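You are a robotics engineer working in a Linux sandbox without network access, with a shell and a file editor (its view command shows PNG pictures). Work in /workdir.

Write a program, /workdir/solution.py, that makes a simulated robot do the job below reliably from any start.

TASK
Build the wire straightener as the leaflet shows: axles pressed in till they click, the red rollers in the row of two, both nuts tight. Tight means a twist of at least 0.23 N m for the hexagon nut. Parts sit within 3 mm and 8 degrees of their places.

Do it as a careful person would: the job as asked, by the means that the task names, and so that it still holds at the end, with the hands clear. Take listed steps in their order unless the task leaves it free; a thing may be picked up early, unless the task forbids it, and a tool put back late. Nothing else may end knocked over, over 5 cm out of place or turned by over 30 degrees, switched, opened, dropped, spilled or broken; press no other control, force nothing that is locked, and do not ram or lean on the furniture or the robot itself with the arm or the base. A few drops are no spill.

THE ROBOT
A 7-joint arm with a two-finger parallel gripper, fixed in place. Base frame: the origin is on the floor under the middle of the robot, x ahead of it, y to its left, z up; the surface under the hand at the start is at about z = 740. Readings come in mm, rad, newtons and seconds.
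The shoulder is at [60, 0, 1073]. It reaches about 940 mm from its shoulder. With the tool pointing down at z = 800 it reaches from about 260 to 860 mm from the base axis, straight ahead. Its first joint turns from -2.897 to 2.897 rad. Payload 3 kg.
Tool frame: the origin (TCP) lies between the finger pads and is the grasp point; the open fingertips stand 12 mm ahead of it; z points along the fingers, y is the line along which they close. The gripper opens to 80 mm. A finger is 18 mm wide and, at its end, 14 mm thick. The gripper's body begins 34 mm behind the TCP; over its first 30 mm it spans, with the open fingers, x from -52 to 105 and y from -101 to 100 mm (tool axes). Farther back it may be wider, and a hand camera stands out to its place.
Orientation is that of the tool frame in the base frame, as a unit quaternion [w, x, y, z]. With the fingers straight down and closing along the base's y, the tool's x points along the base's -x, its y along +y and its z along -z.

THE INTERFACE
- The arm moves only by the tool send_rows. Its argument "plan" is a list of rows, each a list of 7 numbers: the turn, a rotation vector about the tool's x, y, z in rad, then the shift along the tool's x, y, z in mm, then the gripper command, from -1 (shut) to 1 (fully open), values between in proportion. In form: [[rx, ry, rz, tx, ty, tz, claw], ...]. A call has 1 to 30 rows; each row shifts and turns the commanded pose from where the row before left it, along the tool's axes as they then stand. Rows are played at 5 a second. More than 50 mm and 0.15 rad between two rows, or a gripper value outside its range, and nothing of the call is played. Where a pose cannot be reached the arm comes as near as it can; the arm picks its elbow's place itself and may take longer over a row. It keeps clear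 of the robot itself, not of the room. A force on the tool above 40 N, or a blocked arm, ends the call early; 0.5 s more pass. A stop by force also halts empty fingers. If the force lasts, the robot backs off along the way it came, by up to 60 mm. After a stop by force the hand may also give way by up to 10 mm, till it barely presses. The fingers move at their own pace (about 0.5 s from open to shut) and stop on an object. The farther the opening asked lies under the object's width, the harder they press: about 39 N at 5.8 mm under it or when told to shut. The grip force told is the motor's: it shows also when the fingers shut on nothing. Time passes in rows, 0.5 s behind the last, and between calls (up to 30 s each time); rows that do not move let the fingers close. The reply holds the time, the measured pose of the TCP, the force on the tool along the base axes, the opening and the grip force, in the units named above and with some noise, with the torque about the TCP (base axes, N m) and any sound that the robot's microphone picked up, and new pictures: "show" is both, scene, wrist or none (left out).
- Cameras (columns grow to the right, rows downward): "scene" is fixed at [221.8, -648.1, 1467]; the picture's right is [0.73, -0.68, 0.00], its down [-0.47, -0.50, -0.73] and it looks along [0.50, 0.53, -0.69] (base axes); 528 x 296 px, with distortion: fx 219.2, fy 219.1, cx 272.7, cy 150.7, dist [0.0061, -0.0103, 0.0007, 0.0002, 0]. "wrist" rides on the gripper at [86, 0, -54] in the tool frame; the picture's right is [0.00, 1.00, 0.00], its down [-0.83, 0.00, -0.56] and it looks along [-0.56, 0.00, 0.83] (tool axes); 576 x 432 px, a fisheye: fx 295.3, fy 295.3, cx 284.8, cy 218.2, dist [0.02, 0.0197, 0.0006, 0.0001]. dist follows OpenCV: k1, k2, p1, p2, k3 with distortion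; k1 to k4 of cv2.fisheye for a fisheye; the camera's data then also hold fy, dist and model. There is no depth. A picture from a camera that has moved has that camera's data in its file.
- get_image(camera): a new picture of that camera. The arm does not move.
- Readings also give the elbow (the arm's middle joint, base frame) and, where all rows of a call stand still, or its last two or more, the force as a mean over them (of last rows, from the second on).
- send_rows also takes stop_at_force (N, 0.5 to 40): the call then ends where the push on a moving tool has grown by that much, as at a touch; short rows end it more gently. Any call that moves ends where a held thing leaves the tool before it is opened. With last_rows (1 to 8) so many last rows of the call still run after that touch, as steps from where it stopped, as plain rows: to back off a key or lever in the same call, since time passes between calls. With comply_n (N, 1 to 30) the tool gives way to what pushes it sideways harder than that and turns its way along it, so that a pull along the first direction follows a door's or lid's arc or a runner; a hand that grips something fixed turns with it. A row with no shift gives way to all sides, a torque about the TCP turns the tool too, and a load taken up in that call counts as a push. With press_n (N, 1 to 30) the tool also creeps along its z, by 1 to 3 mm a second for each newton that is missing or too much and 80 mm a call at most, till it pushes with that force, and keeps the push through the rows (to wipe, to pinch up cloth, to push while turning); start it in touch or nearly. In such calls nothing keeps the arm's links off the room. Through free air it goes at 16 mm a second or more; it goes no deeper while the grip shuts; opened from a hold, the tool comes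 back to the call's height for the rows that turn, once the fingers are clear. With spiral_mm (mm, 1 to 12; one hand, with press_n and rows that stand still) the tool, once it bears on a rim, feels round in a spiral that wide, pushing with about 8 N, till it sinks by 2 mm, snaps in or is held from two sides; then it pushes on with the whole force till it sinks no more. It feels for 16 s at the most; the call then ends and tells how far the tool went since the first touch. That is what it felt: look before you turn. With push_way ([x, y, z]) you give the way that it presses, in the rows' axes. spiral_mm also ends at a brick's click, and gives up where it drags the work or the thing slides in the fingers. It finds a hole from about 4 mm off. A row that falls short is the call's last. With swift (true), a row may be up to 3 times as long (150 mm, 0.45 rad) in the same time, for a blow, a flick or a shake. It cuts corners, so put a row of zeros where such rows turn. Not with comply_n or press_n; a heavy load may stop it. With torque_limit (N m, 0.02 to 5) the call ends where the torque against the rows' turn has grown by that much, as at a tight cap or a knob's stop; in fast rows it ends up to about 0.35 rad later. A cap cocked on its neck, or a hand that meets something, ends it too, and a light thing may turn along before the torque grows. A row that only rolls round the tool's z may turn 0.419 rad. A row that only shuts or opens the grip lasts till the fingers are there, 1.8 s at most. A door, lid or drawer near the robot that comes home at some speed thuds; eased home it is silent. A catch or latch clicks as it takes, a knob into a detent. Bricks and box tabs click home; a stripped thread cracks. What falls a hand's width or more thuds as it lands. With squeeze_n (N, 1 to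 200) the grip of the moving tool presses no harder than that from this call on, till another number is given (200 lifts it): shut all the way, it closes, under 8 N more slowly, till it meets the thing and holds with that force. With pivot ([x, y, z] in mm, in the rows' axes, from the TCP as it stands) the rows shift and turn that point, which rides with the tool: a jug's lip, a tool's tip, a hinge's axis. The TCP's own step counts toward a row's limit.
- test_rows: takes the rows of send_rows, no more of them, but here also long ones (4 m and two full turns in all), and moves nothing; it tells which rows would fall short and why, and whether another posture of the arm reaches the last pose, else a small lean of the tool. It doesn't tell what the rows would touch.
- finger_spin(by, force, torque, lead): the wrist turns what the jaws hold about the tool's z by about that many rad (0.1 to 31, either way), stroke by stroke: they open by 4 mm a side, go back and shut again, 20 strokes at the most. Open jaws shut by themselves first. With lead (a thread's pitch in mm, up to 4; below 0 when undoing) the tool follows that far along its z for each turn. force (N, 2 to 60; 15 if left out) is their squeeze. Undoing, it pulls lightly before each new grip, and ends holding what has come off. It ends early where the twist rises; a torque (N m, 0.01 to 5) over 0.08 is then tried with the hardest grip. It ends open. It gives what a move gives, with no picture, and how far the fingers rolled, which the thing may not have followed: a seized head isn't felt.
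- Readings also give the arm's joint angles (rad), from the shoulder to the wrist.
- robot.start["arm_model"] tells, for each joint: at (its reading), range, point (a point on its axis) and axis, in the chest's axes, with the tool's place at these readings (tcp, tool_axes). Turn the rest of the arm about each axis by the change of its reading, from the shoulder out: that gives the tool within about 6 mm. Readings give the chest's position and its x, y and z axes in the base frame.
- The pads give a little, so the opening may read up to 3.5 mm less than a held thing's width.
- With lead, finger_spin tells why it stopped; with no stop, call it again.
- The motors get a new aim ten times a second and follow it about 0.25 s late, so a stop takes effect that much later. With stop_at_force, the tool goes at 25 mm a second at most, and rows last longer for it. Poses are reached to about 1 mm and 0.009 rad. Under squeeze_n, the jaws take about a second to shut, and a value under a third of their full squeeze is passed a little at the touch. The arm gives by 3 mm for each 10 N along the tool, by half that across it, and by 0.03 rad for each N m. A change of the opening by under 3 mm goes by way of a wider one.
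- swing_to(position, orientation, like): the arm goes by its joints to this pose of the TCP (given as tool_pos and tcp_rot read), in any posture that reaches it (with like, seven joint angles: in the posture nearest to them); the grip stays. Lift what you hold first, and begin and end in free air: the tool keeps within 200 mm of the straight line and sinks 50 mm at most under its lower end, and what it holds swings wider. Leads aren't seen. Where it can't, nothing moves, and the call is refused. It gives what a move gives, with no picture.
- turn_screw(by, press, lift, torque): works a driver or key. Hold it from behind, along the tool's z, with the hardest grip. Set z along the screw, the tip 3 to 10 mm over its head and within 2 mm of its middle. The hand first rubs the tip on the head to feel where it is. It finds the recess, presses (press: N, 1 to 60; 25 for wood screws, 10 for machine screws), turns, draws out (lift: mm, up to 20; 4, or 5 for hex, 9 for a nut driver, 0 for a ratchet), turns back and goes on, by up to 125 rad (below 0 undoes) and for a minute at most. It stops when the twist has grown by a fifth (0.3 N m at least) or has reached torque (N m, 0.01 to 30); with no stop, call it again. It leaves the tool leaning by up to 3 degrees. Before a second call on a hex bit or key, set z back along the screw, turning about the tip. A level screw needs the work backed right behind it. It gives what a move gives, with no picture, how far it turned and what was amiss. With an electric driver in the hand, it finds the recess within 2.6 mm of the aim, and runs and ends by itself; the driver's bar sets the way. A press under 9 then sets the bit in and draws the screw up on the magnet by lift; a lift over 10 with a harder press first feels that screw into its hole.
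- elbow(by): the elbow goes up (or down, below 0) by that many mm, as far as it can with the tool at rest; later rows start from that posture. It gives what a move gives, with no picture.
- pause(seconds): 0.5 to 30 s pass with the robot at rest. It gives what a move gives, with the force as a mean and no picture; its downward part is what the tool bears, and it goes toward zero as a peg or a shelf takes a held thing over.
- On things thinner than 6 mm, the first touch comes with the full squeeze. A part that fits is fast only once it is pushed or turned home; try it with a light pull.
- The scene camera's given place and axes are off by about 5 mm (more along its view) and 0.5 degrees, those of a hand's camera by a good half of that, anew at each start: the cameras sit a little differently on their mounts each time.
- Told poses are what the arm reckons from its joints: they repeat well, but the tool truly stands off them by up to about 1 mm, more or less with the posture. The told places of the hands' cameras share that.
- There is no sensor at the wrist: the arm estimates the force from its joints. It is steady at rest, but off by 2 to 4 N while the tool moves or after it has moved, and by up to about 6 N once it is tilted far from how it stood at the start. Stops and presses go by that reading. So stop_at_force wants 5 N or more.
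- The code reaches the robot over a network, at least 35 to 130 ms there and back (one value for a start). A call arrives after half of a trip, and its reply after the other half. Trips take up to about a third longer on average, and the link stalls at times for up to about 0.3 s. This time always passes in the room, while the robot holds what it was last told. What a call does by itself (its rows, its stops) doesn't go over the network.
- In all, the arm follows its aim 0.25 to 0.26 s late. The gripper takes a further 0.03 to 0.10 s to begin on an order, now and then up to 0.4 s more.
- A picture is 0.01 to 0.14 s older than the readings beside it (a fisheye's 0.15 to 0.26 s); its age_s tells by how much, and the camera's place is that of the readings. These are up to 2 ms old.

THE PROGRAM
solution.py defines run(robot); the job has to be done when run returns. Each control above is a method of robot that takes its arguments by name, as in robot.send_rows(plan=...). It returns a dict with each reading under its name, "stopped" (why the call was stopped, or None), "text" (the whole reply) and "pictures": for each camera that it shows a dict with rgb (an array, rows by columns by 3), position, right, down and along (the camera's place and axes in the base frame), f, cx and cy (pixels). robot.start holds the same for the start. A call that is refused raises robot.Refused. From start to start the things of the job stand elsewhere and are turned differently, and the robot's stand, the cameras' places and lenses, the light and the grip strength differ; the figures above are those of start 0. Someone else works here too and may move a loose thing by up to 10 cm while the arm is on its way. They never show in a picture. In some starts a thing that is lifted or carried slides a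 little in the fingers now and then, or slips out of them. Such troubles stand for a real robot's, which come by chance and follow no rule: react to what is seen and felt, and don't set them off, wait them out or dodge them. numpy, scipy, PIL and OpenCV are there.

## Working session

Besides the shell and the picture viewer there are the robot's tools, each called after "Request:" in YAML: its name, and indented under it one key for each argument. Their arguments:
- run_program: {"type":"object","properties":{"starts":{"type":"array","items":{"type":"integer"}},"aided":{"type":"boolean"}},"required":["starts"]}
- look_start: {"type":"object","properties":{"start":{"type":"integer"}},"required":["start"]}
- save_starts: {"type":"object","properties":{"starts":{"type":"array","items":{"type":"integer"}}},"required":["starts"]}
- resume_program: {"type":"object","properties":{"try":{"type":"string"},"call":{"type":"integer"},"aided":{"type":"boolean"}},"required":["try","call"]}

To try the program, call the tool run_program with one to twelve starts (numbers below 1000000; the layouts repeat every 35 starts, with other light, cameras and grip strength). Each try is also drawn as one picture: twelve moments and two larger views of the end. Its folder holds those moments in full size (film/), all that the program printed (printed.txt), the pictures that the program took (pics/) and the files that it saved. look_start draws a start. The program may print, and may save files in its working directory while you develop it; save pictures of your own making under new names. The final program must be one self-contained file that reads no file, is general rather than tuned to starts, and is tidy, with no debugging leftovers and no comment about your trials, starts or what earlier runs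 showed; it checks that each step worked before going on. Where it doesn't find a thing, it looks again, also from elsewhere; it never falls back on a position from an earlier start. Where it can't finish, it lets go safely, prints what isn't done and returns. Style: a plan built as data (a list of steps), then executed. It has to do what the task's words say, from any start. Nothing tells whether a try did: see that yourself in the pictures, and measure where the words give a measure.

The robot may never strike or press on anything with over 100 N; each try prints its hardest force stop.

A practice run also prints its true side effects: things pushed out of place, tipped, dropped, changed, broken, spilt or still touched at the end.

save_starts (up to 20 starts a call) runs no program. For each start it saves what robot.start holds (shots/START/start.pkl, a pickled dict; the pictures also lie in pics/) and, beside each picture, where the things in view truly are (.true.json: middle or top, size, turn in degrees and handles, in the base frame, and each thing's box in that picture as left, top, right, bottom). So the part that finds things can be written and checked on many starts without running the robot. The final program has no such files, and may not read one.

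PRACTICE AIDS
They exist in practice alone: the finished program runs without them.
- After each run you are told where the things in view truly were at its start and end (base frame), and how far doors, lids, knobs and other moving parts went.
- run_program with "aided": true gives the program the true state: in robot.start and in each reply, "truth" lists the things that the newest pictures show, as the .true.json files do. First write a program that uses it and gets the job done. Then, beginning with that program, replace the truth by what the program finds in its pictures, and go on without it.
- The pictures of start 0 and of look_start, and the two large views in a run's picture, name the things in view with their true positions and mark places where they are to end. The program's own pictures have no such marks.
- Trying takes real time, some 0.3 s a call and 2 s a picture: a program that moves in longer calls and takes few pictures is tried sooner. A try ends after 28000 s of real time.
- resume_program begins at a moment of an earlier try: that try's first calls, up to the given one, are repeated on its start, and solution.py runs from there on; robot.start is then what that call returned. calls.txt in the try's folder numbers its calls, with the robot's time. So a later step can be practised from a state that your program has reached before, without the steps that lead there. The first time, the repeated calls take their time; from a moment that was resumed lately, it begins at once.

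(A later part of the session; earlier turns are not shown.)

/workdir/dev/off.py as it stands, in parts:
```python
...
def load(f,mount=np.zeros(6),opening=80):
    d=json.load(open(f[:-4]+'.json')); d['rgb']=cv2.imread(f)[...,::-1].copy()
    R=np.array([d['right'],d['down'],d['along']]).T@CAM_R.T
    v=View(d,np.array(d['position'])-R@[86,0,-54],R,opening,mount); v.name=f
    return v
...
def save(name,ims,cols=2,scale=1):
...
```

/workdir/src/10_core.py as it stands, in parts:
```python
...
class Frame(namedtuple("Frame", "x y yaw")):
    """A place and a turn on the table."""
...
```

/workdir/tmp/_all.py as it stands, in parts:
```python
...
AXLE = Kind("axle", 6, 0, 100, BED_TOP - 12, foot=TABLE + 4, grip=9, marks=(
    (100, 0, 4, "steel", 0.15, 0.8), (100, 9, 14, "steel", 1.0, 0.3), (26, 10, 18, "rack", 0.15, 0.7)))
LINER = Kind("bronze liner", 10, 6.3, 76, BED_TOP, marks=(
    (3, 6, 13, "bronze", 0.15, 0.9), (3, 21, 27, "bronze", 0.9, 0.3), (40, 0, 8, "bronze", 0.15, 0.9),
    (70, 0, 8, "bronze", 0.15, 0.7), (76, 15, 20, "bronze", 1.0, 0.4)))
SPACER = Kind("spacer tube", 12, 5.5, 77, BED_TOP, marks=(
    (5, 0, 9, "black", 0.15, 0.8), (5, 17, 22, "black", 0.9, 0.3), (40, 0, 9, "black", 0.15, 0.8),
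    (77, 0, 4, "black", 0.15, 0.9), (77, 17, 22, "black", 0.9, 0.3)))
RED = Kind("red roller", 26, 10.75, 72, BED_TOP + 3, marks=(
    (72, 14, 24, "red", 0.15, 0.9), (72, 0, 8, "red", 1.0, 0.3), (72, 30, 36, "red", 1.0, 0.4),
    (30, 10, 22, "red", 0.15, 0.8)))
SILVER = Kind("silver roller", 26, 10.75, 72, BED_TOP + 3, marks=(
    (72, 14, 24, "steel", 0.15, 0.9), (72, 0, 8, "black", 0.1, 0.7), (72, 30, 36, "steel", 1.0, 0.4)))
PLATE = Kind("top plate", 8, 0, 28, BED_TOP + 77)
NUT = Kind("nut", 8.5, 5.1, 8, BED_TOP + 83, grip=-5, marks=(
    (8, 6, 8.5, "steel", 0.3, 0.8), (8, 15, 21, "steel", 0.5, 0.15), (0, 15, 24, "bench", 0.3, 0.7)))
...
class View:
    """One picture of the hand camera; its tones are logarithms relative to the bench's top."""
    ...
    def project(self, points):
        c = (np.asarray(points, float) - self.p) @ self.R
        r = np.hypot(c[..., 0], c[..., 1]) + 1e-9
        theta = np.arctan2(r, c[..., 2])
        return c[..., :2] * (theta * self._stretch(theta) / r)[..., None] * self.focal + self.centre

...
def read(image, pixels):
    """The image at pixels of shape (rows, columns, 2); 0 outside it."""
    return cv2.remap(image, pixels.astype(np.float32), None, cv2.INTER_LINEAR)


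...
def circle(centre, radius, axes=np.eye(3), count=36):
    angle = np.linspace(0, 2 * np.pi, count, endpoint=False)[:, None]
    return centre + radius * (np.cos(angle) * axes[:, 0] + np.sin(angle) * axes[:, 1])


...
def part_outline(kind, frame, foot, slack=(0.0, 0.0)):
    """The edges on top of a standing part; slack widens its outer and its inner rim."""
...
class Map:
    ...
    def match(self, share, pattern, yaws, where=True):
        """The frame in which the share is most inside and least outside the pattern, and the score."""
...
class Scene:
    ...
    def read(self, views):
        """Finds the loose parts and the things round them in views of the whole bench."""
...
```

```bash
cd /workdir && ls runs/015_start1 && grep -n -B14 -A3 "SETBACK" runs/015_start1/log.txt | cut -c1-230 | head -120
```

```text
calls.txt
film
film.png
log.txt
looks.pkl
pics
printed.txt
solution.py
50-  #37 t62.0 travel<look<inspect n8  p[251.4, 749.6, 954.1] F[1.9, 1.1, 0.8] Mz-0.04 o80.0 
51-  #38 t62.8 look<_look<look n1  p[251.8, 749.3, 954.1] F[1.6, 0.4, 0.9] Mz-0.04 o80.0 
52-  #39 t63.8 inspect<pick<carry_out n2  p[203.6, 763.1, 924.9] F[2.1, -0.9, 0.3] Mz0.04 o80.0 
53-  #40 t64.6 look<_look<inspect n1  p[203.0, 763.0, 924.3] F[2.0, 0.2, -0.9] Mz0.02 o80.0 
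54-peaks [ arr 16 0.30] -> [[(203.3,762.3,0.0) 0.99] [(174.3,791.3,0.0) 0.98] [(231.3,732.3,0.0) 0.98]] 
55-fit_part [[V38 V40] axle (203.3,762.3,0.0) 744.00] -> [(202.9,762.7,0.0) 0.76] 
56-plan_grasp [ [axle@(202.9,762.7,0.0)]] -> [axle@(202.9,762.7,0.0) Pose([202.9, 762.7, 835.0],1.83,0.00)] 
57-  #42 t66.0 grip<pick<carry_out n1  p[203.0, 763.0, 924.3] F[2.3, 0.2, -0.8] Mz0.03 o29.6 
58-  #43 t66.8 pick<carry_out<run n1  p[203.0, 763.0, 924.3] F[2.3, 0.0, -0.7] Mz0.05 o29.6 
59-  #44 t68.0 pick<carry_out<run n3  p[202.8, 763.1, 871.9] F[1.0, -0.7, 1.3] Mz0.01 o29.6 
60-  #45 t70.0 pick<carry_out<run n4 {'stop_at_force': 9} p[202.9, 762.9, 834.7] F[0.7, -0.3, 1.8] Mz-0.01 o29.6 
61-  #46 t71.0 grip<pick<carry_out n1  p[202.8, 762.9, 834.7] F[1.0, -0.1, 2.1] Mz0.05 o11.5 
62-  #47 t71.8 look<_look<pick n1  p[202.8, 762.9, 834.7] F[0.8, -0.1, 2.2] Mz0.05 o11.5 
63-  #48 t73.8 rise<pick<carry_out n5  p[203.0, 763.0, 976.5] F[1.2, -0.8, 0.4] Mz-0.04 o0.0 stopped in row 5: the held thing left the tool; the commanded pose is now the measured one
64:SETBACK stopped in row 5: the held thing left the tool; the commanded pose is now the measured one
65-  #49 t75.0 rise<survey<recover n3  p[202.6, 762.3, 1044.2] F[-0.2, 0.0, 1.8] Mz0.02 o0.0 
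66-  #50 t76.2 grip<survey<recover n1  p[203.0, 762.4, 1044.6] F[-1.0, -0.3, 2.4] Mz0.12 o80.0 
67-  #51 t79.2 travel<look<survey n12  p[315.8, 373.1, 1040.3] F[1.2, 0.4, 0.5] Mz-0.13 o80.0 
--
242-  #192 t268.6 press<mount<carry_out n6 {'press_n': 22} p[407.6, 430.2, 836.0] F[-8.1, -11.6, 22.0] Mz0.16 o11.5 
243-  #193 t269.4 look<_look<mount n1  p[407.6, 430.2, 836.0] F[-8.0, -11.4, 22.1] Mz0.17 o11.5 
244-  #194 t271.7 grip<let_go<mount n1  p[407.5, 430.1, 836.0] F[0.7, -2.0, 2.2] Mz0.15 o23.5 
245-  #195 t273.1 rise<mount<carry_out n4  p[408.7, 430.8, 921.5] F[1.4, -0.7, 0.7] Mz0.1 o23.5 
246-  #196 t273.9 look<_look<mount n1  p[408.8, 431.0, 921.6] F[0.9, -0.5, 0.5] Mz0.12 o23.5 
247-carry_out [ [axle [40.0, -29.0]]] -> None 
248-plan_grasp [ [bronze liner@(174.8,462.8,0.0) bronze liner@(108.8,676.8,0.0) bronze liner@(198.8,522.8,0.0) bronze liner@(110.8,560.8,0.0) bronze liner@(294.8,754.8,0.0)]] -> [bronze liner@(198.8,522.8,0.0) Pose([198.8, 522.8, 
249-  #198 t275.1 rise<travel<look n1  p[408.5, 431.0, 930.4] F[1.8, -2.9, -0.9] Mz-0.04 o23.5 
250-  #199 t277.3 travel<look<inspect n8  p[245.8, 504.8, 930.9] F[2.1, -2.2, 1.6] Mz0.13 o23.5 
251-  #200 t278.1 look<_look<look n1  p[246.1, 504.7, 930.8] F[2.2, -2.2, 0.8] Mz0.19 o23.5 
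252-  #201 t279.1 inspect<pick<carry_out n2  p[197.8, 522.3, 900.3] F[2.0, -2.4, 0.0] Mz0.09 o23.5 
253-  #202 t279.9 look<_look<inspect n1  p[198.1, 522.2, 900.6] F[1.9, -2.9, -0.1] Mz0.09 o23.5 
254-peaks [ arr 16 0.30] -> [[(199.3,518.3,0.0) 0.99]] 
255-fit_part [[V200 V202] bronze liner (199.3,518.3,0.0) 740.00] -> [(199.0,519.9,0.0) 0.28] 
256:SETBACK the bronze liner does not look as it should
257-  #203 t281.2 rise<recover<run n3  p[199.4, 522.3, 975.5] F[0.7, -0.7, 0.6] Mz-0.07 o23.5 
258-  #204 t282.4 rise<survey<recover n3  p[199.1, 523.0, 1045.3] F[1.2, -1.3, 0.2] Mz0.14 o23.5 
259-  #205 t283.6 grip<survey<recover n1  p[198.9, 523.1, 1045.7] F[0.1, -1.7, 0.9] Mz0.05 o79.8 
--
403-  #320 t437.4 press<mount<carry_out n6 {'press_n': 10} p[358.0, 492.6, 827.1] F[-1.2, -3.9, 9.7] Mz-0.02 o20.8 
404-  #321 t438.2 look<_look<mount n1  p[358.0, 492.6, 827.1] F[-1.2, -3.9, 9.3] Mz-0.05 o20.8 
405-  #322 t440.5 grip<let_go<mount n1  p[357.9, 492.5, 827.1] F[0.5, -1.1, 0.4] Mz-0.02 o31.7 
406-  #323 t441.9 rise<mount<carry_out n4  p[357.7, 492.2, 926.3] F[0.5, -0.8, -0.1] Mz0.02 o31.7 
407-  #324 t442.7 look<_look<mount n1  p[357.8, 492.3, 925.8] F[0.6, -0.8, -0.4] Mz0.03 o31.7 
408-carry_out [ [bronze liner [-40.0, -29.0]]] -> None 
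409-plan_grasp [ [bronze liner@(293.0,754.9,0.0)]] -> [bronze liner@(293.0,754.9,0.0) Pose([293.0, 754.9, 809.0],1.05,0.00)] 
410-  #326 t443.7 rise<travel<look n1  p[358.0, 492.3, 929.0] F[1.6, -0.9, 0.0] Mz0.0 o31.7 
411-  #327 t445.7 travel<look<inspect n7  p[340.4, 736.5, 928.8] F[0.2, -1.4, 0.5] Mz0.1 o31.7 
412-  #328 t446.5 look<_look<look n1  p[340.7, 736.3, 929.1] F[0.7, -1.4, 0.1] Mz0.1 o31.7 
413-  #329 t447.6 inspect<pick<carry_out n2  p[294.7, 755.3, 899.9] F[0.8, -0.9, 1.3] Mz0.08 o31.7 
414-  #330 t448.4 look<_look<inspect n1  p[293.6, 755.4, 899.7] F[0.6, -2.4, 1.1] Mz0.13 o31.7 
415-peaks [ arr 16 0.30] -> [[(291.5,750.4,0.0) 0.99]] 
416-fit_part [[V328 V330] bronze liner (291.5,750.4,0.0) 740.00] -> [(291.3,752.0,0.0) 0.36] 
417:SETBACK the bronze liner does not look as it should
418-  #331 t449.7 rise<recover<run n3  p[293.7, 755.6, 974.4] F[1.2, -1.2, 0.1] Mz0.12 o31.7 
419-  #332 t451.0 rise<survey<recover n3  p[294.0, 754.4, 1022.4] F[1.4, -1.3, -0.6] Mz-0.09 o31.7 out of reach, approached as far as the arm can: row 3 (row 3: the arm is stretched; short by 22.0 mm and 0.0 rad)
420-  #333 t452.4 grip<survey<recover n1  p[294.1, 754.4, 1022.7] F[1.5, -1.4, -0.2] Mz0.0 o79.6 
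--
632-  #505 t686.4 travel<look<inspect n16  p[616.7, 237.9, 931.3] F[0.6, 0.0, 0.8] Mz-0.07 o64.3 
633-  #506 t687.2 look<_look<look n1  p[616.7, 238.1, 931.2] F[0.8, -0.3, 0.7] Mz-0.02 o64.3 
634-  #507 t688.2 inspect<pick<carry_out n2  p[631.8, 190.5, 900.4] F[1.4, 0.7, 0.1] Mz0.16 o64.3 
635-  #508 t689.0 look<_look<inspect n1  p[631.7, 190.6, 900.6] F[0.7, 0.6, 0.1] Mz0.07 o64.3 
636-peaks [ arr 16 0.30] -> [[(632.3,191.5,0.0) 1.00]] 
637-fit_part [[V506 V508] silver roller (632.3,191.5,0.0) 740.00] -> [(632.8,191.2,0.0) 0.76] 
638-plan_grasp [ [silver roller@(632.8,191.2,0.0)]] -> [silver roller@(632.8,191.2,0.0) Pose([632.8, 191.2, 805.0],0.26,0.00)] 
639-  #510 t690.0 grip<pick<carry_out n1  p[631.8, 190.5, 900.6] F[0.4, 0.8, 0.3] Mz0.06 o70.3 
640-  #511 t690.8 pick<carry_out<run n1  p[631.7, 190.5, 900.6] F[0.4, 0.8, 0.2] Mz0.06 o70.3 
641-  #512 t692.2 pick<carry_out<run n4  p[632.5, 191.0, 839.7] F[0.0, -2.1, 0.1] Mz-0.07 o70.3 
642-  #513 t694.1 pick<carry_out<run n4 {'stop_at_force': 9} p[632.2, 191.0, 805.6] F[1.1, -1.1, 1.2] Mz-0.05 o70.3 
643-  #514 t695.7 grip<pick<carry_out n1  p[632.1, 191.1, 805.5] F[1.2, -0.7, 1.1] Mz0.13 o51.9 
644-  #515 t696.5 look<_look<pick n1  p[632.1, 191.1, 805.5] F[1.1, -0.7, 1.4] Mz0.14 o51.9 
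645-  #516 t698.5 rise<pick<carry_out n6  p[631.7, 191.0, 969.3] F[0.3, -1.5, 1.0] Mz-0.02 o0.0 stopped in row 6: the held thing left the tool; the commanded pose is now the measured one
646:SETBACK stopped in row 6: the held thing left the tool; the commanded pose is now the measured one
647-  #517 t699.3 rise<recover<run n1  p[631.7, 191.0, 974.8] F[0.4, -0.8, 0.0] Mz0.06 o0.0 
648-  #518 t700.5 rise<survey<recover n3  p[631.5, 190.8, 1043.9] F[1.2, -1.2, -0.8] Mz-0.02 o0.0 
649-  #519 t701.9 grip<survey<recover n1  p[631.6, 190.8, 1044.4] F[1.2, -2.2, -0.3] Mz0.11 o80.0 
--
695-pick [ [silver roller@(592.4,351.0,-0.0)]] -> None Hold(silver roller,[0.35, 0.0, 65.7],0.000,0.524)
696-seat_pose [ [silver roller [0.0, 29.0]]] -> Pose([428.9, 499.3, 826.7],1.05,0.00) 
697-  #554 t753.5 travel<look<mount n7  p[428.5, 499.3, 941.0] F[-0.5, -0.9, -2.3] Mz-0.05 o51.7 
698-  #555 t754.3 look<_look<look n1  p[429.0, 498.6, 940.8] F[-0.3, -0.6, -3.1] Mz0.11 o51.7 
699-check_bed [ V555] -> True (406.1,480.0,309.4)
700-  #556 t755.2 mount<carry_out<run n1  p[428.9, 498.6, 937.7] F[0.3, -1.5, -3.7] Mz0.01 o51.7 
701-  #557 t756.2 mount<carry_out<run n2  p[429.1, 498.9, 915.6] F[0.4, 0.2, -2.3] Mz0.01 o51.7 
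702-  #558 t760.6 mount<carry_out<run n19 {'stop_at_force': 8} p[429.1, 499.0, 826.6] F[-0.2, -0.9, 1.8] Mz0.07 o51.7 
703-  #559 t762.4 press<mount<carry_out n6 {'press_n': 10} p[429.1, 499.0, 826.6] F[-1.5, -2.9, 6.8] Mz0.06 o51.7 
704-  #560 t763.2 look<_look<mount n1  p[429.1, 499.0, 826.5] F[-1.6, -2.9, 6.8] Mz0.05 o51.7 
705-  #561 t765.1 grip<let_go<mount n1  p[428.9, 498.6, 826.7] F[0.8, -1.0, 0.0] Mz0.16 o63.6 
706-  #562 t766.5 rise<mount<carry_out n4  p[429.2, 498.2, 925.6] F[1.6, -2.0, -0.6] Mz0.19 o63.6 
707-  #563 t767.2 look<_look<mount n1  p[429.3, 498.5, 925.6] F[1.8, -1.9, -0.5] Mz0.21 o63.6 
708-carry_out [ [silver roller [0.0, 29.0]]] -> None 
709:SETBACK no part of that kind is within reach
710-  #564 t768.3 rise<recover<run n2  p[429.3, 498.1, 975.4] F[-0.8, -2.3, 0.5] Mz0.0 o63.6 
711-  #565 t769.5 rise<survey<recover n3  p[429.6, 498.1, 1045.9] F[1.0, -1.6, 0.3] Mz0.11 o63.6 
712-  #566 t770.5 grip<survey<recover n1  p[429.6, 498.2, 1045.4] F[0.2, -0.2, 0.6] Mz0.13 o79.6 
--
729-  #583 t795.1 travel<look<survey n5  p[-47.7, 487.1, 1042.2] F[2.1, -0.6, 0.9] Mz-0.03 o79.6 
730-  #584 t795.9 look<_look<look n1  p[-47.6, 486.9, 1041.9] F[1.4, -1.2, 1.2] Mz0.11 o79.6 
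731-  #585 t797.8 travel<look<survey n6  p[146.7, 467.3, 1041.0] F[0.3, -0.2, 1.5] Mz0.02 o79.6 
732-  #586 t798.5 look<_look<look n1  p[146.3, 467.4, 1041.0] F[0.8, -0.8, 1.0] Mz-0.04 o79.6 
733-match [ arr  arr arr] -> [(536.1,594.0,52.1) 0.71] 
734-match [ arr  arr arr] -> [(308.1,338.0,139.8) 0.90] 
735-match [ arr  arr arr] -> [(232.1,734.0,135.2) 0.89] 
736-peaks [ arr 60 0.50] -> [] 
737-peaks [ arr 60 0.50] -> [] 
738-peaks [ arr 28 0.50] -> [] 
739-peaks [ arr 32 0.50] -> [] 
740-peaks [ arr 20 0.50] -> [] 
741-peaks [ arr 25.00 0.50] -> [[(183.1,345.0,0.0) 0.89] [(513.1,513.0,0.0) 0.80] [(459.1,601.0,0.0) 0.56]] 
742-read [ [V568 V570 V572 V574 V576 V578 V580 V582 V584 V586]] -> None [top plate@(308.1,338.0,139.8) nut@(183.1,345.0,0.0) nut@(513.1,513.0,0.0)](232.1,734.0,135.2)
743:SETBACK no part of that kind is within reach
744-  #587 t803.7 rise<survey<recover n1  p[146.2, 466.8, 1045.6] F[1.7, 0.7, 0.8] Mz-0.06 o79.6 
745-  #588 t804.5 grip<survey<recover n1  p[146.2, 467.0, 1045.5] F[2.1, 0.9, 0.9] Mz-0.01 o79.6 
746-  #589 t806.3 travel<look<survey n6  p[316.5, 373.9, 1041.4] F[1.7, -0.8, -0.2] Mz-0.14 o79.6 
--
762-  #605 t828.7 travel<look<survey n5  p[-47.8, 486.9, 1041.5] F[2.0, -1.3, 0.0] Mz-0.22 o79.6 
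763-  #606 t829.5 look<_look<look n1  p[-47.6, 487.0, 1041.3] F[2.2, -1.3, -0.3] Mz-0.23 o79.6 
764-  #607 t831.3 travel<look<survey n6  p[145.6, 467.4, 1042.1] F[0.5, 0.8, 0.1] Mz-0.23 o79.6 
765-  #608 t832.1 look<_look<look n1  p[145.6, 467.4, 1042.1] F[0.8, 0.5, 0.4] Mz-0.02 o79.6 
766-match [ arr  arr arr] -> [(536.1,594.0,52.1) 0.71] 
767-match [ arr  arr arr] -> [(308.1,338.0,139.8) 0.90] 
```

View /workdir/runs/015_start1/film.png

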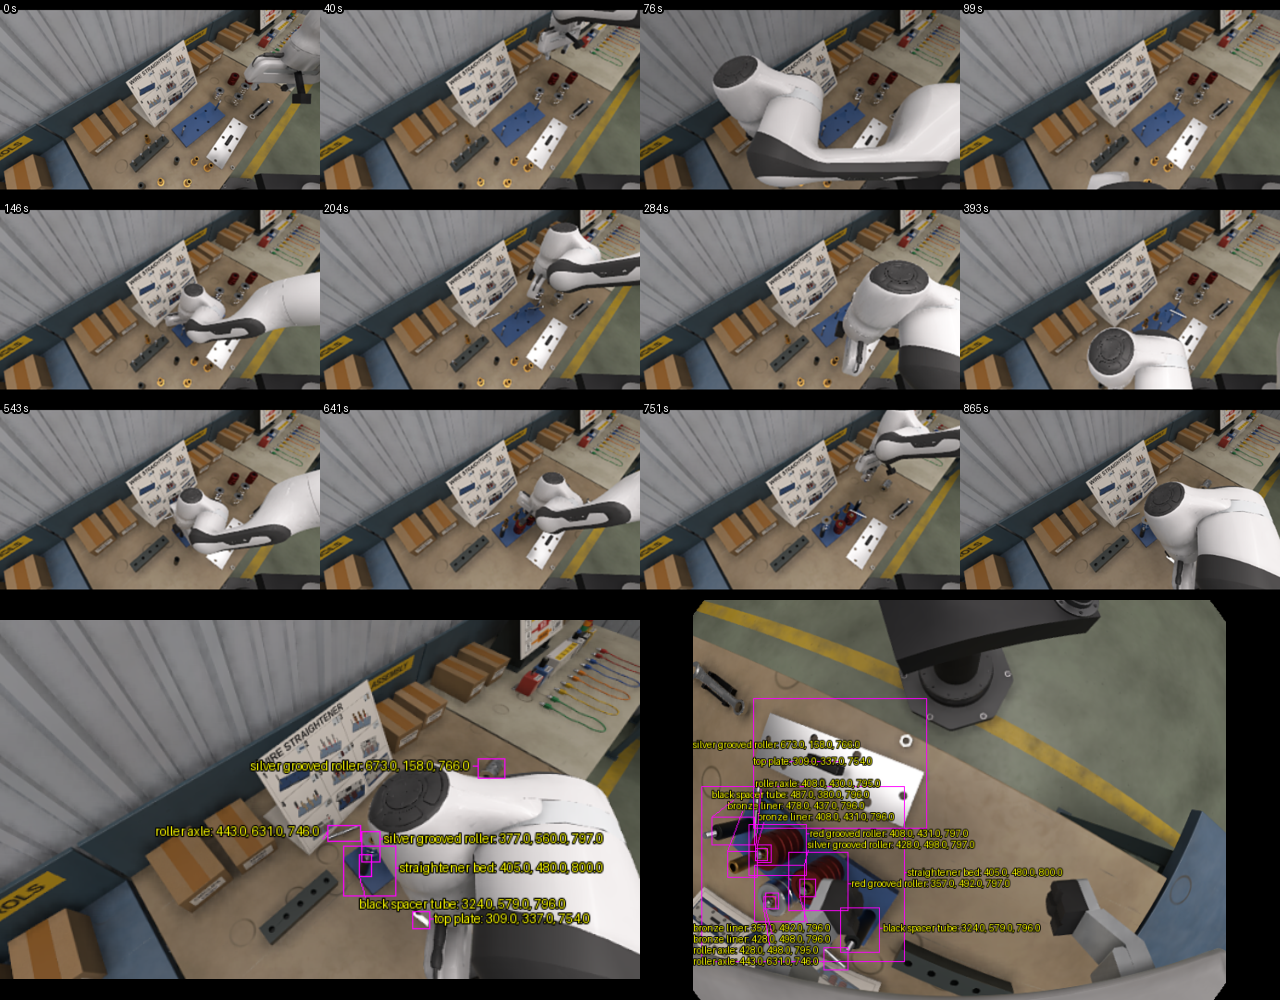

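```bash
cd /workdir && cat > tmp/lg.py <<'E'
import sys,re
# lg.py run from to [filter]
run=sys.argv[1];a=int(sys.argv[2]);b=int(sys.argv[3]);pat=sys.argv[4] if len(sys.argv)>4 else None
n=0
for l in open(f'/workdir/runs/{run}/log.txt'):
    m=re.match(r'\s+#(\d+)',l)
    if m: n=int(m[1])
    if not a<=n<=b: continue
    if pat:
        if not re.search(pat,l): continue
    elif re.search(r'survey|^peaks|^match|look<_look|travel<|rise<(?!.*stopped)',l): continue
    l=re.sub(r'<\w+<\w+','',l); l=l.replace("the commanded pose now lies on the row's line, as far along as the tool got",'').replace('; the commanded pose is now the measured one','').replace('stop_at_force','saf')
    l=re.sub(r'plan_grasp .* -> ','plan_grasp ',l)
    print(l.strip()[:210])
E
python3 tmp/lg.py 015_start1 70 196 'mount<|press<|check_bed|^pick|fit_part|seat_pose' | grep -v "look<\|rise<\|grip<"
```

```text
fit_part [[V73 V75] axle (231.3,732.3,0.0) 744.00] -> [(231.7,732.4,0.0) 0.79]
pick [ [axle@(290.8,672.8,0.0) axle@(231.7,732.4,0.0) axle@(260.8,702.8,0.0) axle@(172.8,790.8,0.0) axle@(200.8,762.8,0.0)]] -> None Hold(axle,[0.41, 0.0, 91.1],0.000,1.833)
seat_pose [ [axle [-80.0, 29.0]]] -> Pose([377.9, 560.1, 837.1],0.26,0.00)
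check_bed [ V86] -> True (406.0,480.0,309.4)
#87 t130.1 mount n1  p[377.4, 560.1, 962.7] F[0.8, -0.6, 0.2] Mz0.07 o0.0
#88 t131.8 mount n6  p[379.7, 564.2, 870.1] F[-0.4, -1.6, 30.1] Mz0.05 o0.0
#89 t133.0 mount n8 {'saf': 8} p[381.2, 565.6, 867.3] F[-0.5, -2.4, 1.8] Mz-0.03 o0.0 stopped in row 3: the force on the tool passed its limit at 44 N (the readings are from after the stop)
#90 t145.6 press n6 {'press_n': 8, 'spiral_mm': 5} p[381.5, 567.3, 789.5] F[0.8, -0.3, 0.4] Mz0.13 o0.0
#91 t148.2 mount n10 {'saf': 8} p[381.4, 566.4, 834.0] F[0.7, -1.0, -0.3] Mz0.11 o0.0
#92 t150.0 press n6 {'press_n': 22} p[381.4, 566.8, 804.1] F[-0.2, 0.2, 2.6] Mz0.17 o0.0
#95 t153.4 rise n5  p[381.3, 566.2, 930.6] F[1.0, -1.6, -0.2] Mz-0.06 o23.9
fit_part [[V99 V101] axle (202.3,762.3,0.0) 744.00] -> [(203.1,762.8,0.0) 0.79]
pick [ [axle@(290.8,672.8,0.0) axle@(260.8,702.8,0.0) axle@(172.8,790.8,0.0) axle@(203.1,762.8,0.0)]] -> None Hold(axle,[-0.02, -0.0, 91.4],0.000,1.833)
seat_pose [ [axle [0.0, 29.0]]] -> Pose([428.4, 498.4, 837.4],1.05,0.00)
check_bed [ V112] -> True (405.8,480.1,309.4)
#113 t173.7 mount n1  p[429.1, 498.8, 962.7] F[1.4, -1.3, 1.4] Mz0.05 o11.5
#114 t175.5 mount n6  p[428.7, 499.6, 852.7] F[1.7, -0.4, 0.0] Mz-0.1 o11.5
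#115 t176.6 mount n4 {'saf': 8} p[428.4, 499.2, 848.7] F[1.3, -1.3, -0.2] Mz0.12 o11.5 stopped in row 3: the force on the tool changed by as much as was asked;
#116 t179.3 press n6 {'press_n': 8, 'spiral_mm': 5} p[427.2, 497.2, 836.3] F[-3.7, -6.0, 1.6] Mz0.01 o11.5 the tool went since the first touch: [-1.3, -1.8, -11.8] ; heard: snap ; stopped in row 6: it sank and 
#117 t180.1 mount n1 {'saf': 8} p[427.2, 497.2, 836.3] F[-1.9, -3.9, 3.7] Mz-0.03 o11.5
#118 t181.9 press n6 {'press_n': 22} p[427.3, 497.3, 836.2] F[-4.8, -8.8, 21.3] Mz0.06 o11.5
#121 t185.5 rise n4  p[428.4, 498.9, 920.4] F[0.1, 0.2, 0.6] Mz-0.03 o23.5
fit_part [[V126 V128] axle (261.3,702.3,0.0) 744.00] -> [(261.8,702.6,0.0) 0.67]
pick [ [axle@(290.8,672.8,0.0) axle@(261.8,702.6,0.0) axle@(172.8,790.8,0.0)]] -> None Hold(axle,[0.11, 0.0, 91.0],0.000,1.833)
seat_pose [ [axle [80.0, 29.0]]] -> Pose([479.0, 436.9, 837.0],1.05,0.00)
check_bed [ V139] -> True (406.2,479.7,309.4)
#140 t205.8 mount n1  p[478.9, 436.2, 962.5] F[0.2, -0.4, 0.4] Mz-0.08 o0.0
#141 t207.6 mount n6  p[478.1, 436.2, 853.3] F[0.6, -1.7, 0.7] Mz0.23 o0.0
#142 t209.0 mount n4 {'saf': 8} p[478.8, 436.0, 835.2] F[0.7, -1.2, 0.6] Mz0.0 o0.0
#143 t210.8 press n6 {'press_n': 22} p[478.5, 435.9, 803.7] F[0.6, 0.2, 0.3] Mz0.12 o0.0
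#146 t214.4 rise n5  p[479.0, 435.4, 930.0] F[0.1, 0.0, -0.7] Mz0.02 o23.9
fit_part [[V150 V152] axle (290.3,672.3,0.0) 744.00] -> [(291.0,673.1,0.0) 0.79]
pick [ [axle@(291.0,673.1,0.0) axle@(172.8,790.8,0.0)]] -> None Hold(axle,[-0.01, 0.0, 91.6],0.000,1.309)
seat_pose [ [axle [-40.0, -29.0]]] -> Pose([358.4, 492.2, 837.6],1.05,0.00)
check_bed [ V163] -> True (405.6,479.6,309.5)
#164 t232.8 mount n1  p[357.4, 491.7, 963.7] F[1.1, -1.9, 0.3] Mz0.04 o11.5
#165 t234.6 mount n6  p[357.7, 492.2, 853.6] F[0.3, -0.4, -0.7] Mz0.07 o11.5
#166 t236.1 mount n4 {'saf': 8} p[357.3, 491.9, 837.4] F[-0.7, -3.2, 4.7] Mz0.16 o11.5
#167 t237.8 press n6 {'press_n': 22} p[357.2, 492.3, 836.6] F[-4.8, -11.1, 20.1] Mz0.17 o11.5 heard: snap
#170 t241.9 rise n4  p[357.5, 492.2, 920.6] F[0.5, -1.2, 0.1] Mz0.0 o23.5
fit_part [[V175 V177] axle (172.3,792.3,0.0) 744.00] -> [(173.1,792.3,0.0) 0.71]
pick [ [axle@(173.1,792.3,0.0)]] -> None Hold(axle,[-0.1, 0.0, 91.0],0.000,1.309)
seat_pose [ [axle [40.0, -29.0]]] -> Pose([408.6, 430.3, 837.0],0.52,0.00)
check_bed [ V188] -> True (406.0,479.9,309.4)
#189 t263.2 mount n1  p[408.6, 431.4, 963.8] F[0.6, -0.6, 0.5] Mz0.15 o11.5
#190 t265.0 mount n6  p[408.8, 431.2, 852.6] F[1.5, -1.6, 1.8] Mz0.03 o11.5
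#191 t266.8 mount n4 {'saf': 8} p[407.5, 430.1, 836.1] F[-2.9, -5.1, 1.9] Mz0.16 o11.5 heard: snap ; stopped in row 4: the force on the tool changed by as much as was asked;
#192 t268.6 press n6 {'press_n': 22} p[407.6, 430.2, 836.0] F[-8.1, -11.6, 22.0] Mz0.16 o11.5
#195 t273.1 rise n4  p[408.7, 430.8, 921.5] F[1.4, -0.7, 0.7] Mz0.1 o23.5
```

```bash
cd /workdir && python3 tmp/lg.py 015_start1 79 86 '#'; python3 tmp/lg.py 015_start1 132 139 '#'; echo; python3 tmp/lg.py 015_start1 196 565 'press<|check_bed|fit_part|SETB|rise<pick' | cut -c1-175; grep -c . runs/015_start1/calls.txt; sed -n 46,50p runs/015_start1/calls.txt
```

```text
#79 t119.3 pick n3  p[232.5, 733.0, 871.8] F[1.2, -0.6, -0.3] Mz0.03 o30.0
#80 t121.3 pick n4 {'saf': 9} p[231.8, 732.8, 834.8] F[0.7, -0.3, -0.4] Mz0.18 o30.0
#81 t122.3 grip n1  p[231.9, 732.9, 835.1] F[0.2, -0.3, 0.0] Mz0.06 o11.5
#82 t123.1 look n1  p[231.9, 732.9, 835.1] F[0.5, -0.4, 0.3] Mz0.06 o11.5
#83 t124.9 rise n5  p[231.5, 732.6, 975.3] F[-0.2, -0.3, -1.2] Mz0.1 o11.5
#85 t128.4 travel n14  p[377.7, 560.0, 966.0] F[1.1, -2.5, 1.1] Mz0.25 o0.0 heard: thud
#86 t129.2 look n1  p[377.7, 560.1, 965.9] F[1.6, -2.2, 0.4] Mz0.27 o0.0 stopped in row 1: the held thing left the tool
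#132 t195.8 pick n3  p[261.9, 703.3, 871.5] F[2.4, -1.1, 1.7] Mz0.01 o29.4
#133 t197.8 pick n4 {'saf': 9} p[262.2, 703.7, 834.9] F[1.2, -0.4, 0.5] Mz0.04 o29.4
#134 t198.8 grip n1  p[262.2, 702.8, 835.0] F[1.2, -2.1, 1.2] Mz-0.1 o11.5
#135 t199.6 look n1  p[262.2, 702.8, 835.0] F[1.3, -1.8, 1.3] Mz-0.13 o11.5
#136 t201.3 rise n5  p[261.9, 702.9, 974.2] F[0.7, -0.2, -0.2] Mz-0.01 o11.5
#138 t204.0 travel n10  p[477.6, 435.9, 965.7] F[0.1, -1.9, 0.7] Mz0.02 o0.0 heard: thud
#139 t204.9 look n1  p[477.5, 436.1, 965.9] F[-0.3, -1.6, 0.3] Mz-0.01 o0.0 stopped in row 1: the held thing left the tool

fit_part [[V200 V202] bronze liner (199.3,518.3,0.0) 740.00] -> [(199.0,519.9,0.0) 0.28]
SETBACK the bronze liner does not look as it should
fit_part [[V228 V230] bronze liner (197.5,519.4,0.0) 740.00] -> [(199.2,522.1,-0.0) 0.92]
#238 t329.9 rise n6  p[199.8, 523.0, 975.7] F[-1.1, -1.6, -3.1] Mz-0.2 o20.8
check_bed [ V241] -> True (405.9,479.8,309.3)
#245 t341.7 press n6 {'press_n': 10} p[377.4, 560.6, 826.9] F[1.5, -3.3, 7.8] Mz0.02 o20.8
fit_part [[V253 V255] bronze liner (175.5,462.4,0.0) 740.00] -> [(175.1,463.4,0.0) 0.89]
#263 t362.2 rise n6  p[175.4, 462.9, 975.6] F[0.4, -0.8, -1.0] Mz-0.1 o21.0
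check_bed [ V266] -> True (405.9,480.1,309.4)
#270 t373.9 press n6 {'press_n': 10} p[427.8, 499.5, 827.2] F[-1.8, -2.6, 8.2] Mz0.0 o21.0
fit_part [[V278 V280] bronze liner (110.5,672.4,0.0) 740.00] -> [(109.9,676.1,0.0) 0.96]
#288 t393.4 rise n6  p[110.8, 676.2, 975.4] F[-0.1, -0.6, -0.9] Mz0.03 o20.8
check_bed [ V291] -> True (405.7,479.9,309.4)
#295 t405.8 press n6 {'press_n': 10} p[478.8, 437.8, 827.3] F[-2.8, -4.4, 8.6] Mz0.15 o20.8
fit_part [[V303 V305] bronze liner (110.5,556.4,0.0) 740.00] -> [(110.3,559.7,-0.0) 0.93]
#313 t426.1 rise n6  p[110.4, 559.6, 974.9] F[-0.1, 0.5, -1.4] Mz0.1 o20.8
check_bed [ V316] -> True (405.8,480.0,309.4)
#320 t437.4 press n6 {'press_n': 10} p[358.0, 492.6, 827.1] F[-1.2, -3.9, 9.7] Mz-0.02 o20.8
fit_part [[V328 V330] bronze liner (291.5,750.4,0.0) 740.00] -> [(291.3,752.0,0.0) 0.36]
SETBACK the bronze liner does not look as it should
fit_part [[V356 V358] bronze liner (290.3,751.5,0.0) 740.00] -> [(292.1,752.3,-0.0) 0.41]
#366 t500.4 rise n6  p[292.5, 752.3, 974.4] F[-1.3, -0.8, -0.5] Mz0.03 o20.8
check_bed [ V369] -> True (405.7,479.6,309.3)
#373 t512.5 press n6 {'press_n': 10} p[407.8, 430.4, 827.0] F[-5.0, -3.8, 8.0] Mz0.13 o20.8
fit_part [[V381 V383] spacer tube (90.3,751.5,0.0) 740.00] -> [(89.6,752.5,0.0) 0.83]
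#391 t533.0 rise n6  p[89.6, 752.8, 975.2] F[-0.1, -1.4, -1.8] Mz0.02 o23.3
check_bed [ V394] -> True (406.0,480.0,309.3)
#398 t544.8 press n6 {'press_n': 10} p[324.2, 579.9, 827.9] F[-0.5, -5.1, 9.5] Mz0.08 o23.3
fit_part [[V406 V408] spacer tube (193.3,606.5,0.0) 740.00] -> [(193.1,608.2,0.0) 0.79]
#416 t564.5 rise n6  p[193.5, 608.8, 974.7] F[0.0, -1.3, -1.2] Mz0.11 o23.5
check_bed [ V419] -> True (405.8,479.5,309.4)
#423 t577.1 press n6 {'press_n': 10} p[487.3, 381.3, 828.1] F[-2.6, -3.6, 9.1] Mz0.06 o23.5
fit_part [[V431 V433] red roller (717.3,230.5,0.0) 740.00] -> [(718.6,231.1,0.0) 0.86]
#441 t597.4 rise n6  p[718.6, 231.0, 974.5] F[0.1, -2.6, -3.5] Mz0.05 o51.9
check_bed [ V444] -> True (405.7,480.3,309.5)
#448 t609.7 press n6 {'press_n': 10} p[357.5, 492.5, 826.0] F[-0.3, -2.3, 7.7] Mz0.12 o51.9
fit_part [[V456 V458] red roller (729.3,109.5,0.0) 740.00] -> [(732.1,109.4,-0.0) 0.88]
#466 t630.8 rise n6  p[731.5, 110.0, 974.8] F[0.8, -0.6, -4.5] Mz-0.03 o51.9
check_bed [ V469] -> True (405.1,480.3,309.2)
#473 t643.0 press n6 {'press_n': 10} p[408.7, 430.4, 826.2] F[-1.9, -3.9, 9.1] Mz0.04 o51.9
fit_part [[V481 V483] silver roller (552.3,250.5,0.0) 740.00] -> [(552.8,251.1,0.0) 0.78]
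#491 t664.2 rise n6  p[552.4, 250.7, 975.1] F[-0.1, -0.5, -2.7] Mz0.0 o51.2
check_bed [ V494] -> True (406.4,480.4,309.8)
#498 t676.7 press n6 {'press_n': 10} p[378.1, 560.3, 826.3] F[-0.4, -1.7, 6.4] Mz0.09 o51.2
fit_part [[V506 V508] silver roller (632.3,191.5,0.0) 740.00] -> [(632.8,191.2,0.0) 0.76]
#516 t698.5 rise n6  p[631.7, 191.0, 969.3] F[0.3, -1.5, 1.0] Mz-0.02 o0.0 stopped in row 6: the held thing left the tool
SETBACK stopped in row 6: the held thing left the tool
fit_part [[V542 V544] silver roller (591.9,350.9,0.0) 740.00] -> [(592.4,351.0,-0.0) 0.81]
#552 t751.3 rise n6  p[592.5, 350.9, 974.7] F[0.9, -1.0, -3.8] Mz-0.01 o51.7
check_bed [ V555] -> True (406.1,480.0,309.4)
#559 t762.4 press n6 {'press_n': 10} p[429.1, 499.0, 826.6] F[-1.5, -2.9, 6.8] Mz0.06 o51.7
SETBACK no part of that kind is within reach
630
46 71.0 s send_rows
47 71.8 s send_rows
48 73.8 s send_rows
49 75.0 s send_rows
50 76.2 s send_rows
```

```bash
cd /workdir && python3 tmp/lg.py 015_start2 0 530 'press<|fit_part|SETB|calib|spiral|heard' | sed 's/\[\[V/V/; s/(.*) 74[04].00\]//' | cut -c1-150; grep -n "test" runs/015_start2/log.txt | head -5 | cut -c1-200
```

```text
calibrate V7 V9 V11 V13 V15] (317.1,-406.1,45.8)] -> [[320.56, -406.12, 3.93, 0.58, 1.89, 3.06, -0.0, 0.0, -0.0] 0.97]
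fit_part V40 V42] axle  -> [(645.9,-178.6,0.0) 0.69]
#56 t85.4 mount n4 {'saf': 8} p[397.6, -369.1, 836.4] F[0.7, 2.4, 0.8] Mz0.04 o11.6 heard: snap ; stopped in row 4: the force on the tool changed by a
#57 t87.2 press n6 {'press_n': 22} p[397.7, -369.2, 836.3] F[-4.2, 9.3, 22.3] Mz0.07 o11.6
fit_part V65 V67] axle  -> [(611.2,-202.3,0.0) 0.64]
#81 t114.7 mount n4 {'saf': 8} p[341.0, -425.8, 836.1] F[-2.1, 3.5, 1.2] Mz-0.08 o11.6 heard: snap ; stopped in row 4: the force on the tool changed b
#82 t116.4 press n6 {'press_n': 22} p[341.0, -425.9, 836.0] F[-6.2, 10.2, 21.2] Mz0.06 o11.6
fit_part V90 V92] axle  -> [(576.8,-226.1,0.0) 0.61]
#106 t143.8 mount n4 {'saf': 8} p[284.2, -483.0, 836.0] F[1.0, 0.1, -2.3] Mz0.05 o11.6 heard: snap ; stopped in row 4: the force on the tool changed b
#107 t145.6 press n6 {'press_n': 22} p[284.2, -483.1, 836.0] F[-4.9, 9.5, 20.8] Mz0.1 o11.6
fit_part V115 V117] axle  -> [(542.3,-250.1,0.0) 0.69]
#131 t171.9 mount n4 {'saf': 8} p[327.8, -356.9, 835.5] F[-1.0, 2.3, 2.0] Mz0.05 o11.6 heard: snap
#132 t173.6 press n6 {'press_n': 22} p[328.0, -357.0, 835.4] F[-5.6, 7.6, 21.0] Mz-0.11 o11.6
fit_part V140 V142] axle  -> [(507.8,-274.2,0.0) 0.72]
#156 t199.7 mount n4 {'saf': 8} p[271.7, -412.7, 836.4] F[0.4, 0.9, -1.1] Mz-0.09 o11.6 heard: snap ; stopped in row 4: the force on the tool changed 
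#157 t201.4 press n6 {'press_n': 22} p[271.8, -412.8, 836.3] F[-3.2, 8.2, 18.8] Mz0.11 o11.6
fit_part V165 V167] bronze liner  -> [(488.4,-191.8,-0.0) 0.88]
#182 t231.9 press n6 {'press_n': 10} p[398.8, -370.3, 827.0] F[-1.3, 1.1, 8.3] Mz0.06 o21.1
fit_part V190 V192] bronze liner  -> [(372.8,-125.3,0.0) 0.88]
#207 t262.8 press n6 {'press_n': 10} p[341.2, -426.6, 826.8] F[1.6, 1.7, 8.3] Mz0.0 o20.6
fit_part V215 V217] bronze liner  -> [(622.6,-66.9,0.0) 0.93]
#232 t295.4 press n6 {'press_n': 10} p[285.4, -483.3, 827.3] F[-1.5, 0.8, 7.1] Mz0.04 o20.6
fit_part V240 V242] bronze liner  -> [(440.4,-9.4,-0.0) 0.94]
#257 t328.2 press n6 {'press_n': 10} p[328.9, -357.8, 827.1] F[1.5, -1.2, 9.2] Mz-0.02 o20.7
fit_part V265 V267] bronze liner  -> [(436.4,-250.3,0.0) 0.91]
#282 t358.6 press n6 {'press_n': 10} p[272.6, -413.7, 826.7] F[0.2, -1.4, 7.8] Mz0.03 o21.1
fit_part V290 V292] spacer tube  -> [(416.4,-57.9,-0.0) 0.76]
#307 t390.7 press n6 {'press_n': 10} p[410.9, -315.0, 828.2] F[0.1, 0.7, 9.4] Mz0.03 o23.5
fit_part V315 V317] spacer tube  -> [(537.2,-66.1,0.0) 0.84]
#332 t422.0 press n6 {'press_n': 10} p[229.6, -496.9, 828.2] F[-1.1, 3.0, 10.2] Mz0.1 o23.6
fit_part V340 V342] red roller  -> [(21.6,-596.2,-0.0) 0.89]
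#357 t453.6 press n6 {'press_n': 10} p[328.9, -357.7, 826.2] F[-2.6, 1.4, 5.6] Mz-0.12 o51.9
fit_part V365 V367] red roller  -> [(107.4,-781.1,0.0) 0.86]
SETBACK the fingers did not close on the red roller
fit_part V400 V402] red roller  -> [(201.1,-774.3,0.0) 0.83]
#417 t537.7 press n6 {'press_n': 10} p[272.1, -414.6, 826.5] F[-1.6, 3.7, 8.5] Mz-0.07 o51.9
fit_part V425 V427] silver roller  -> [(79.4,-531.4,-0.0) 0.88]
#442 t570.3 press n6 {'press_n': 10} p[397.9, -370.4, 825.7] F[-1.3, 1.0, 4.5] Mz-0.08 o51.7
fit_part V450 V452] silver roller  -> [(170.7,-711.3,0.0) 0.73]
SETBACK the bed is no longer where it was
fit_part V496 V498] silver roller  -> [(475.4,-125.5,-0.0) 0.90]
#513 t671.2 press n6 {'press_n': 10} p[341.4, -426.8, 825.8] F[-1.9, -0.2, 5.6] Mz0.11 o51.3
fit_part V521 V523] silver roller  -> [(222.5,-599.7,-0.0) 0.81]
```

```bash
cd /workdir && python3 tmp/lg.py 015_start2 365 377 '.' | cut -c1-170; python3 tmp/lg.py 015_start2 458 470 | cut -c1-170;  python3 tmp/lg.py 015_start2 536 562 '^read|plan|test|match' | cut -c1-220; cat >> dev/off.py <<'E'
KINDS={k.name:k for k in (AXLE,LINER,SPACER,RED,SILVER,PLATE,NUT)}
def looks(run):
    return {d['n']:d for d in pickle.load(open(f'/workdir/runs/{run}/looks.pkl','rb'))}
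def V(run,n,L={}):
    if run not in L: L[run]=looks(run)
    d=L[run][n]; f=f'/workdir/runs/{run}/pics/{n:03d}_wrist.png'
    j=json.load(open(f[:-4]+'.json')); j['rgb']=cv2.imread(f)[...,::-1].copy()
    m=d['mount'] if np.any(d['mount']) else list(L[run].values())[-1]['mount']
    v=View(j,d['p'],d['R'],d['opening'],m); v.d=d; v.n=n
    return v
def draw(view,outline=(),centre=None,half=60,sc=3,col=(0,255,0),label=None,gain=1.0):
    """crop round a 3D point (or whole picture), with outline dots"""
    if centre is None: o=np.zeros(2); size=(576,432)
    else: o=np.round(view.project(np.array(centre,float)))-half; size=(2*half,2*half)
    A=np.array([[sc,0,(-o[0]+.5)*sc-.5],[0,sc,(-o[1]+.5)*sc-.5]])
    im=np.clip(cv2.warpAffine(view.rgb,A,(int(size[0]*sc),int(size[1]*sc)),flags=cv2.INTER_CUBIC)*gain,0,255).astype(np.uint8)
    for l,*_ in outline:
        for p in view.project(l): cv2.circle(im,tuple(np.round(A@[*p,1]).astype(int).tolist()),1 if sc>2 else 0,col,-1)
    cv2.putText(im,label or str(getattr(view,'n','')),(4,14),0,.5,(255,255,0))
    return im
E
cat > tmp/t10.py <<'E'
exec(open('/workdir/dev/off.py').read())
r='015_start1';ims=[]
for ns,xy in (((200,202),(199.2,522.1)),((328,330),(293,753.5)),((356,358),(293,753.5)),((253,255),(175.1,463.4))):
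    for n in ns: ims.append(draw(V(r,n),part_outline(LINER,Frame(*xy,0),740),(*xy,800),50,4))
save('tmp/a.png',ims,4)
E
python3 tmp/t10.py
```

```text
#365 t463.0 look n1  p[157.7, -772.4, 930.3] F[-0.3, 1.2, -0.7] Mz-0.07 o63.8
#366 t464.1 inspect n2  p[108.4, -779.9, 900.7] F[-1.2, -0.1, 1.8] Mz-0.06 o63.8
#367 t464.9 look n1  p[108.6, -779.9, 900.7] F[-0.9, 0.0, 1.7] Mz-0.18 o63.8
peaks [ arr 16 0.30] -> [[(108.1,-779.6,0.0) 1.00]]
fit_part [[V365 V367] red roller (108.1,-779.6,0.0) 740.00] -> [(107.4,-781.1,0.0) 0.86]
plan_grasp [red roller@(107.4,-781.1,0.0) Pose([107.4, -781.1, 805.0],-1.57,0.00)]
#369 t466.0 grip n1  p[108.6, -779.9, 900.7] F[-0.8, -0.2, 1.5] Mz-0.14 o69.9
#370 t466.8 pick n1  p[107.7, -781.4, 900.3] F[-0.3, 0.7, 1.4] Mz0.06 o69.9
#371 t468.2 pick n4  p[107.5, -781.6, 839.9] F[0.5, -0.5, 0.4] Mz-0.06 o69.9
#372 t470.1 pick n4 {'saf': 9} p[107.9, -781.5, 804.9] F[1.1, 0.0, -0.8] Mz-0.12 o69.9
#373 t471.3 grip n1  p[107.8, -781.5, 805.0] F[1.4, -0.6, -0.7] Mz-0.07 o0.0
#374 t472.5 grip n1  p[107.8, -781.5, 805.0] F[0.9, -0.6, -0.8] Mz-0.12 o69.9
SETBACK the fingers did not close on the red roller
#375 t474.3 rise n6  p[108.0, -781.1, 974.0] F[1.5, -1.5, -0.2] Mz-0.15 o69.9
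#376 t475.9 rise n3  p[108.0, -781.6, 1045.1] F[0.3, 0.4, -0.3] Mz-0.17 o69.9
#377 t476.8 grip n1  p[108.0, -781.5, 1045.1] F[0.5, 0.4, -0.3] Mz0.01 o79.9
#458 t590.8 grip n1  p[171.0, -711.4, 803.9] F[-0.9, -0.3, 0.9] Mz0.05 o51.3
pick [ [silver roller@(221.7,-599.2,0.0) silver roller@(170.7,-711.3,0.0)]] -> None Hold(silver roller,[0.2, -0.0, 63.9],0.000,-1.309)
seat_pose [ [silver roller [0.0, 29.0]]] -> Pose([341.3, -427.2, 824.9],-2.36,0.00)
check_bed [ V463] -> False (320.9,-406.6,225.2)
SETBACK the bed is no longer where it was
#468 t604.9 park n7  p[474.2, -126.0, 815.8] F[0.5, 0.6, -2.8] Mz0.06 o51.3
#469 t606.6 park n4 {'saf': 6} p[474.9, -125.5, 804.2] F[0.8, -0.8, -2.8] Mz0.0 o51.3 stopped in row 4: the force on the tool changed by as much as was asked;
#470 t607.6 grip n1  p[473.8, -125.0, 804.2] F[1.4, -1.2, 0.0] Mz-0.03 o64.4Traceback (most recent call last):
  File "/workdir/tmp/t10.py", line 4, in <module>
    for n in ns: ims.append(draw(V(r,n),part_outline(LINER,Frame(*xy,0),740),(*xy,800),50,4))
                                 ~^^^^^
  File "<string>", line 35, in V
FileNotFoundError: [Errno 2] No such file or directory: '/workdir/runs/015_start1/pics/200_wrist.json'
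```

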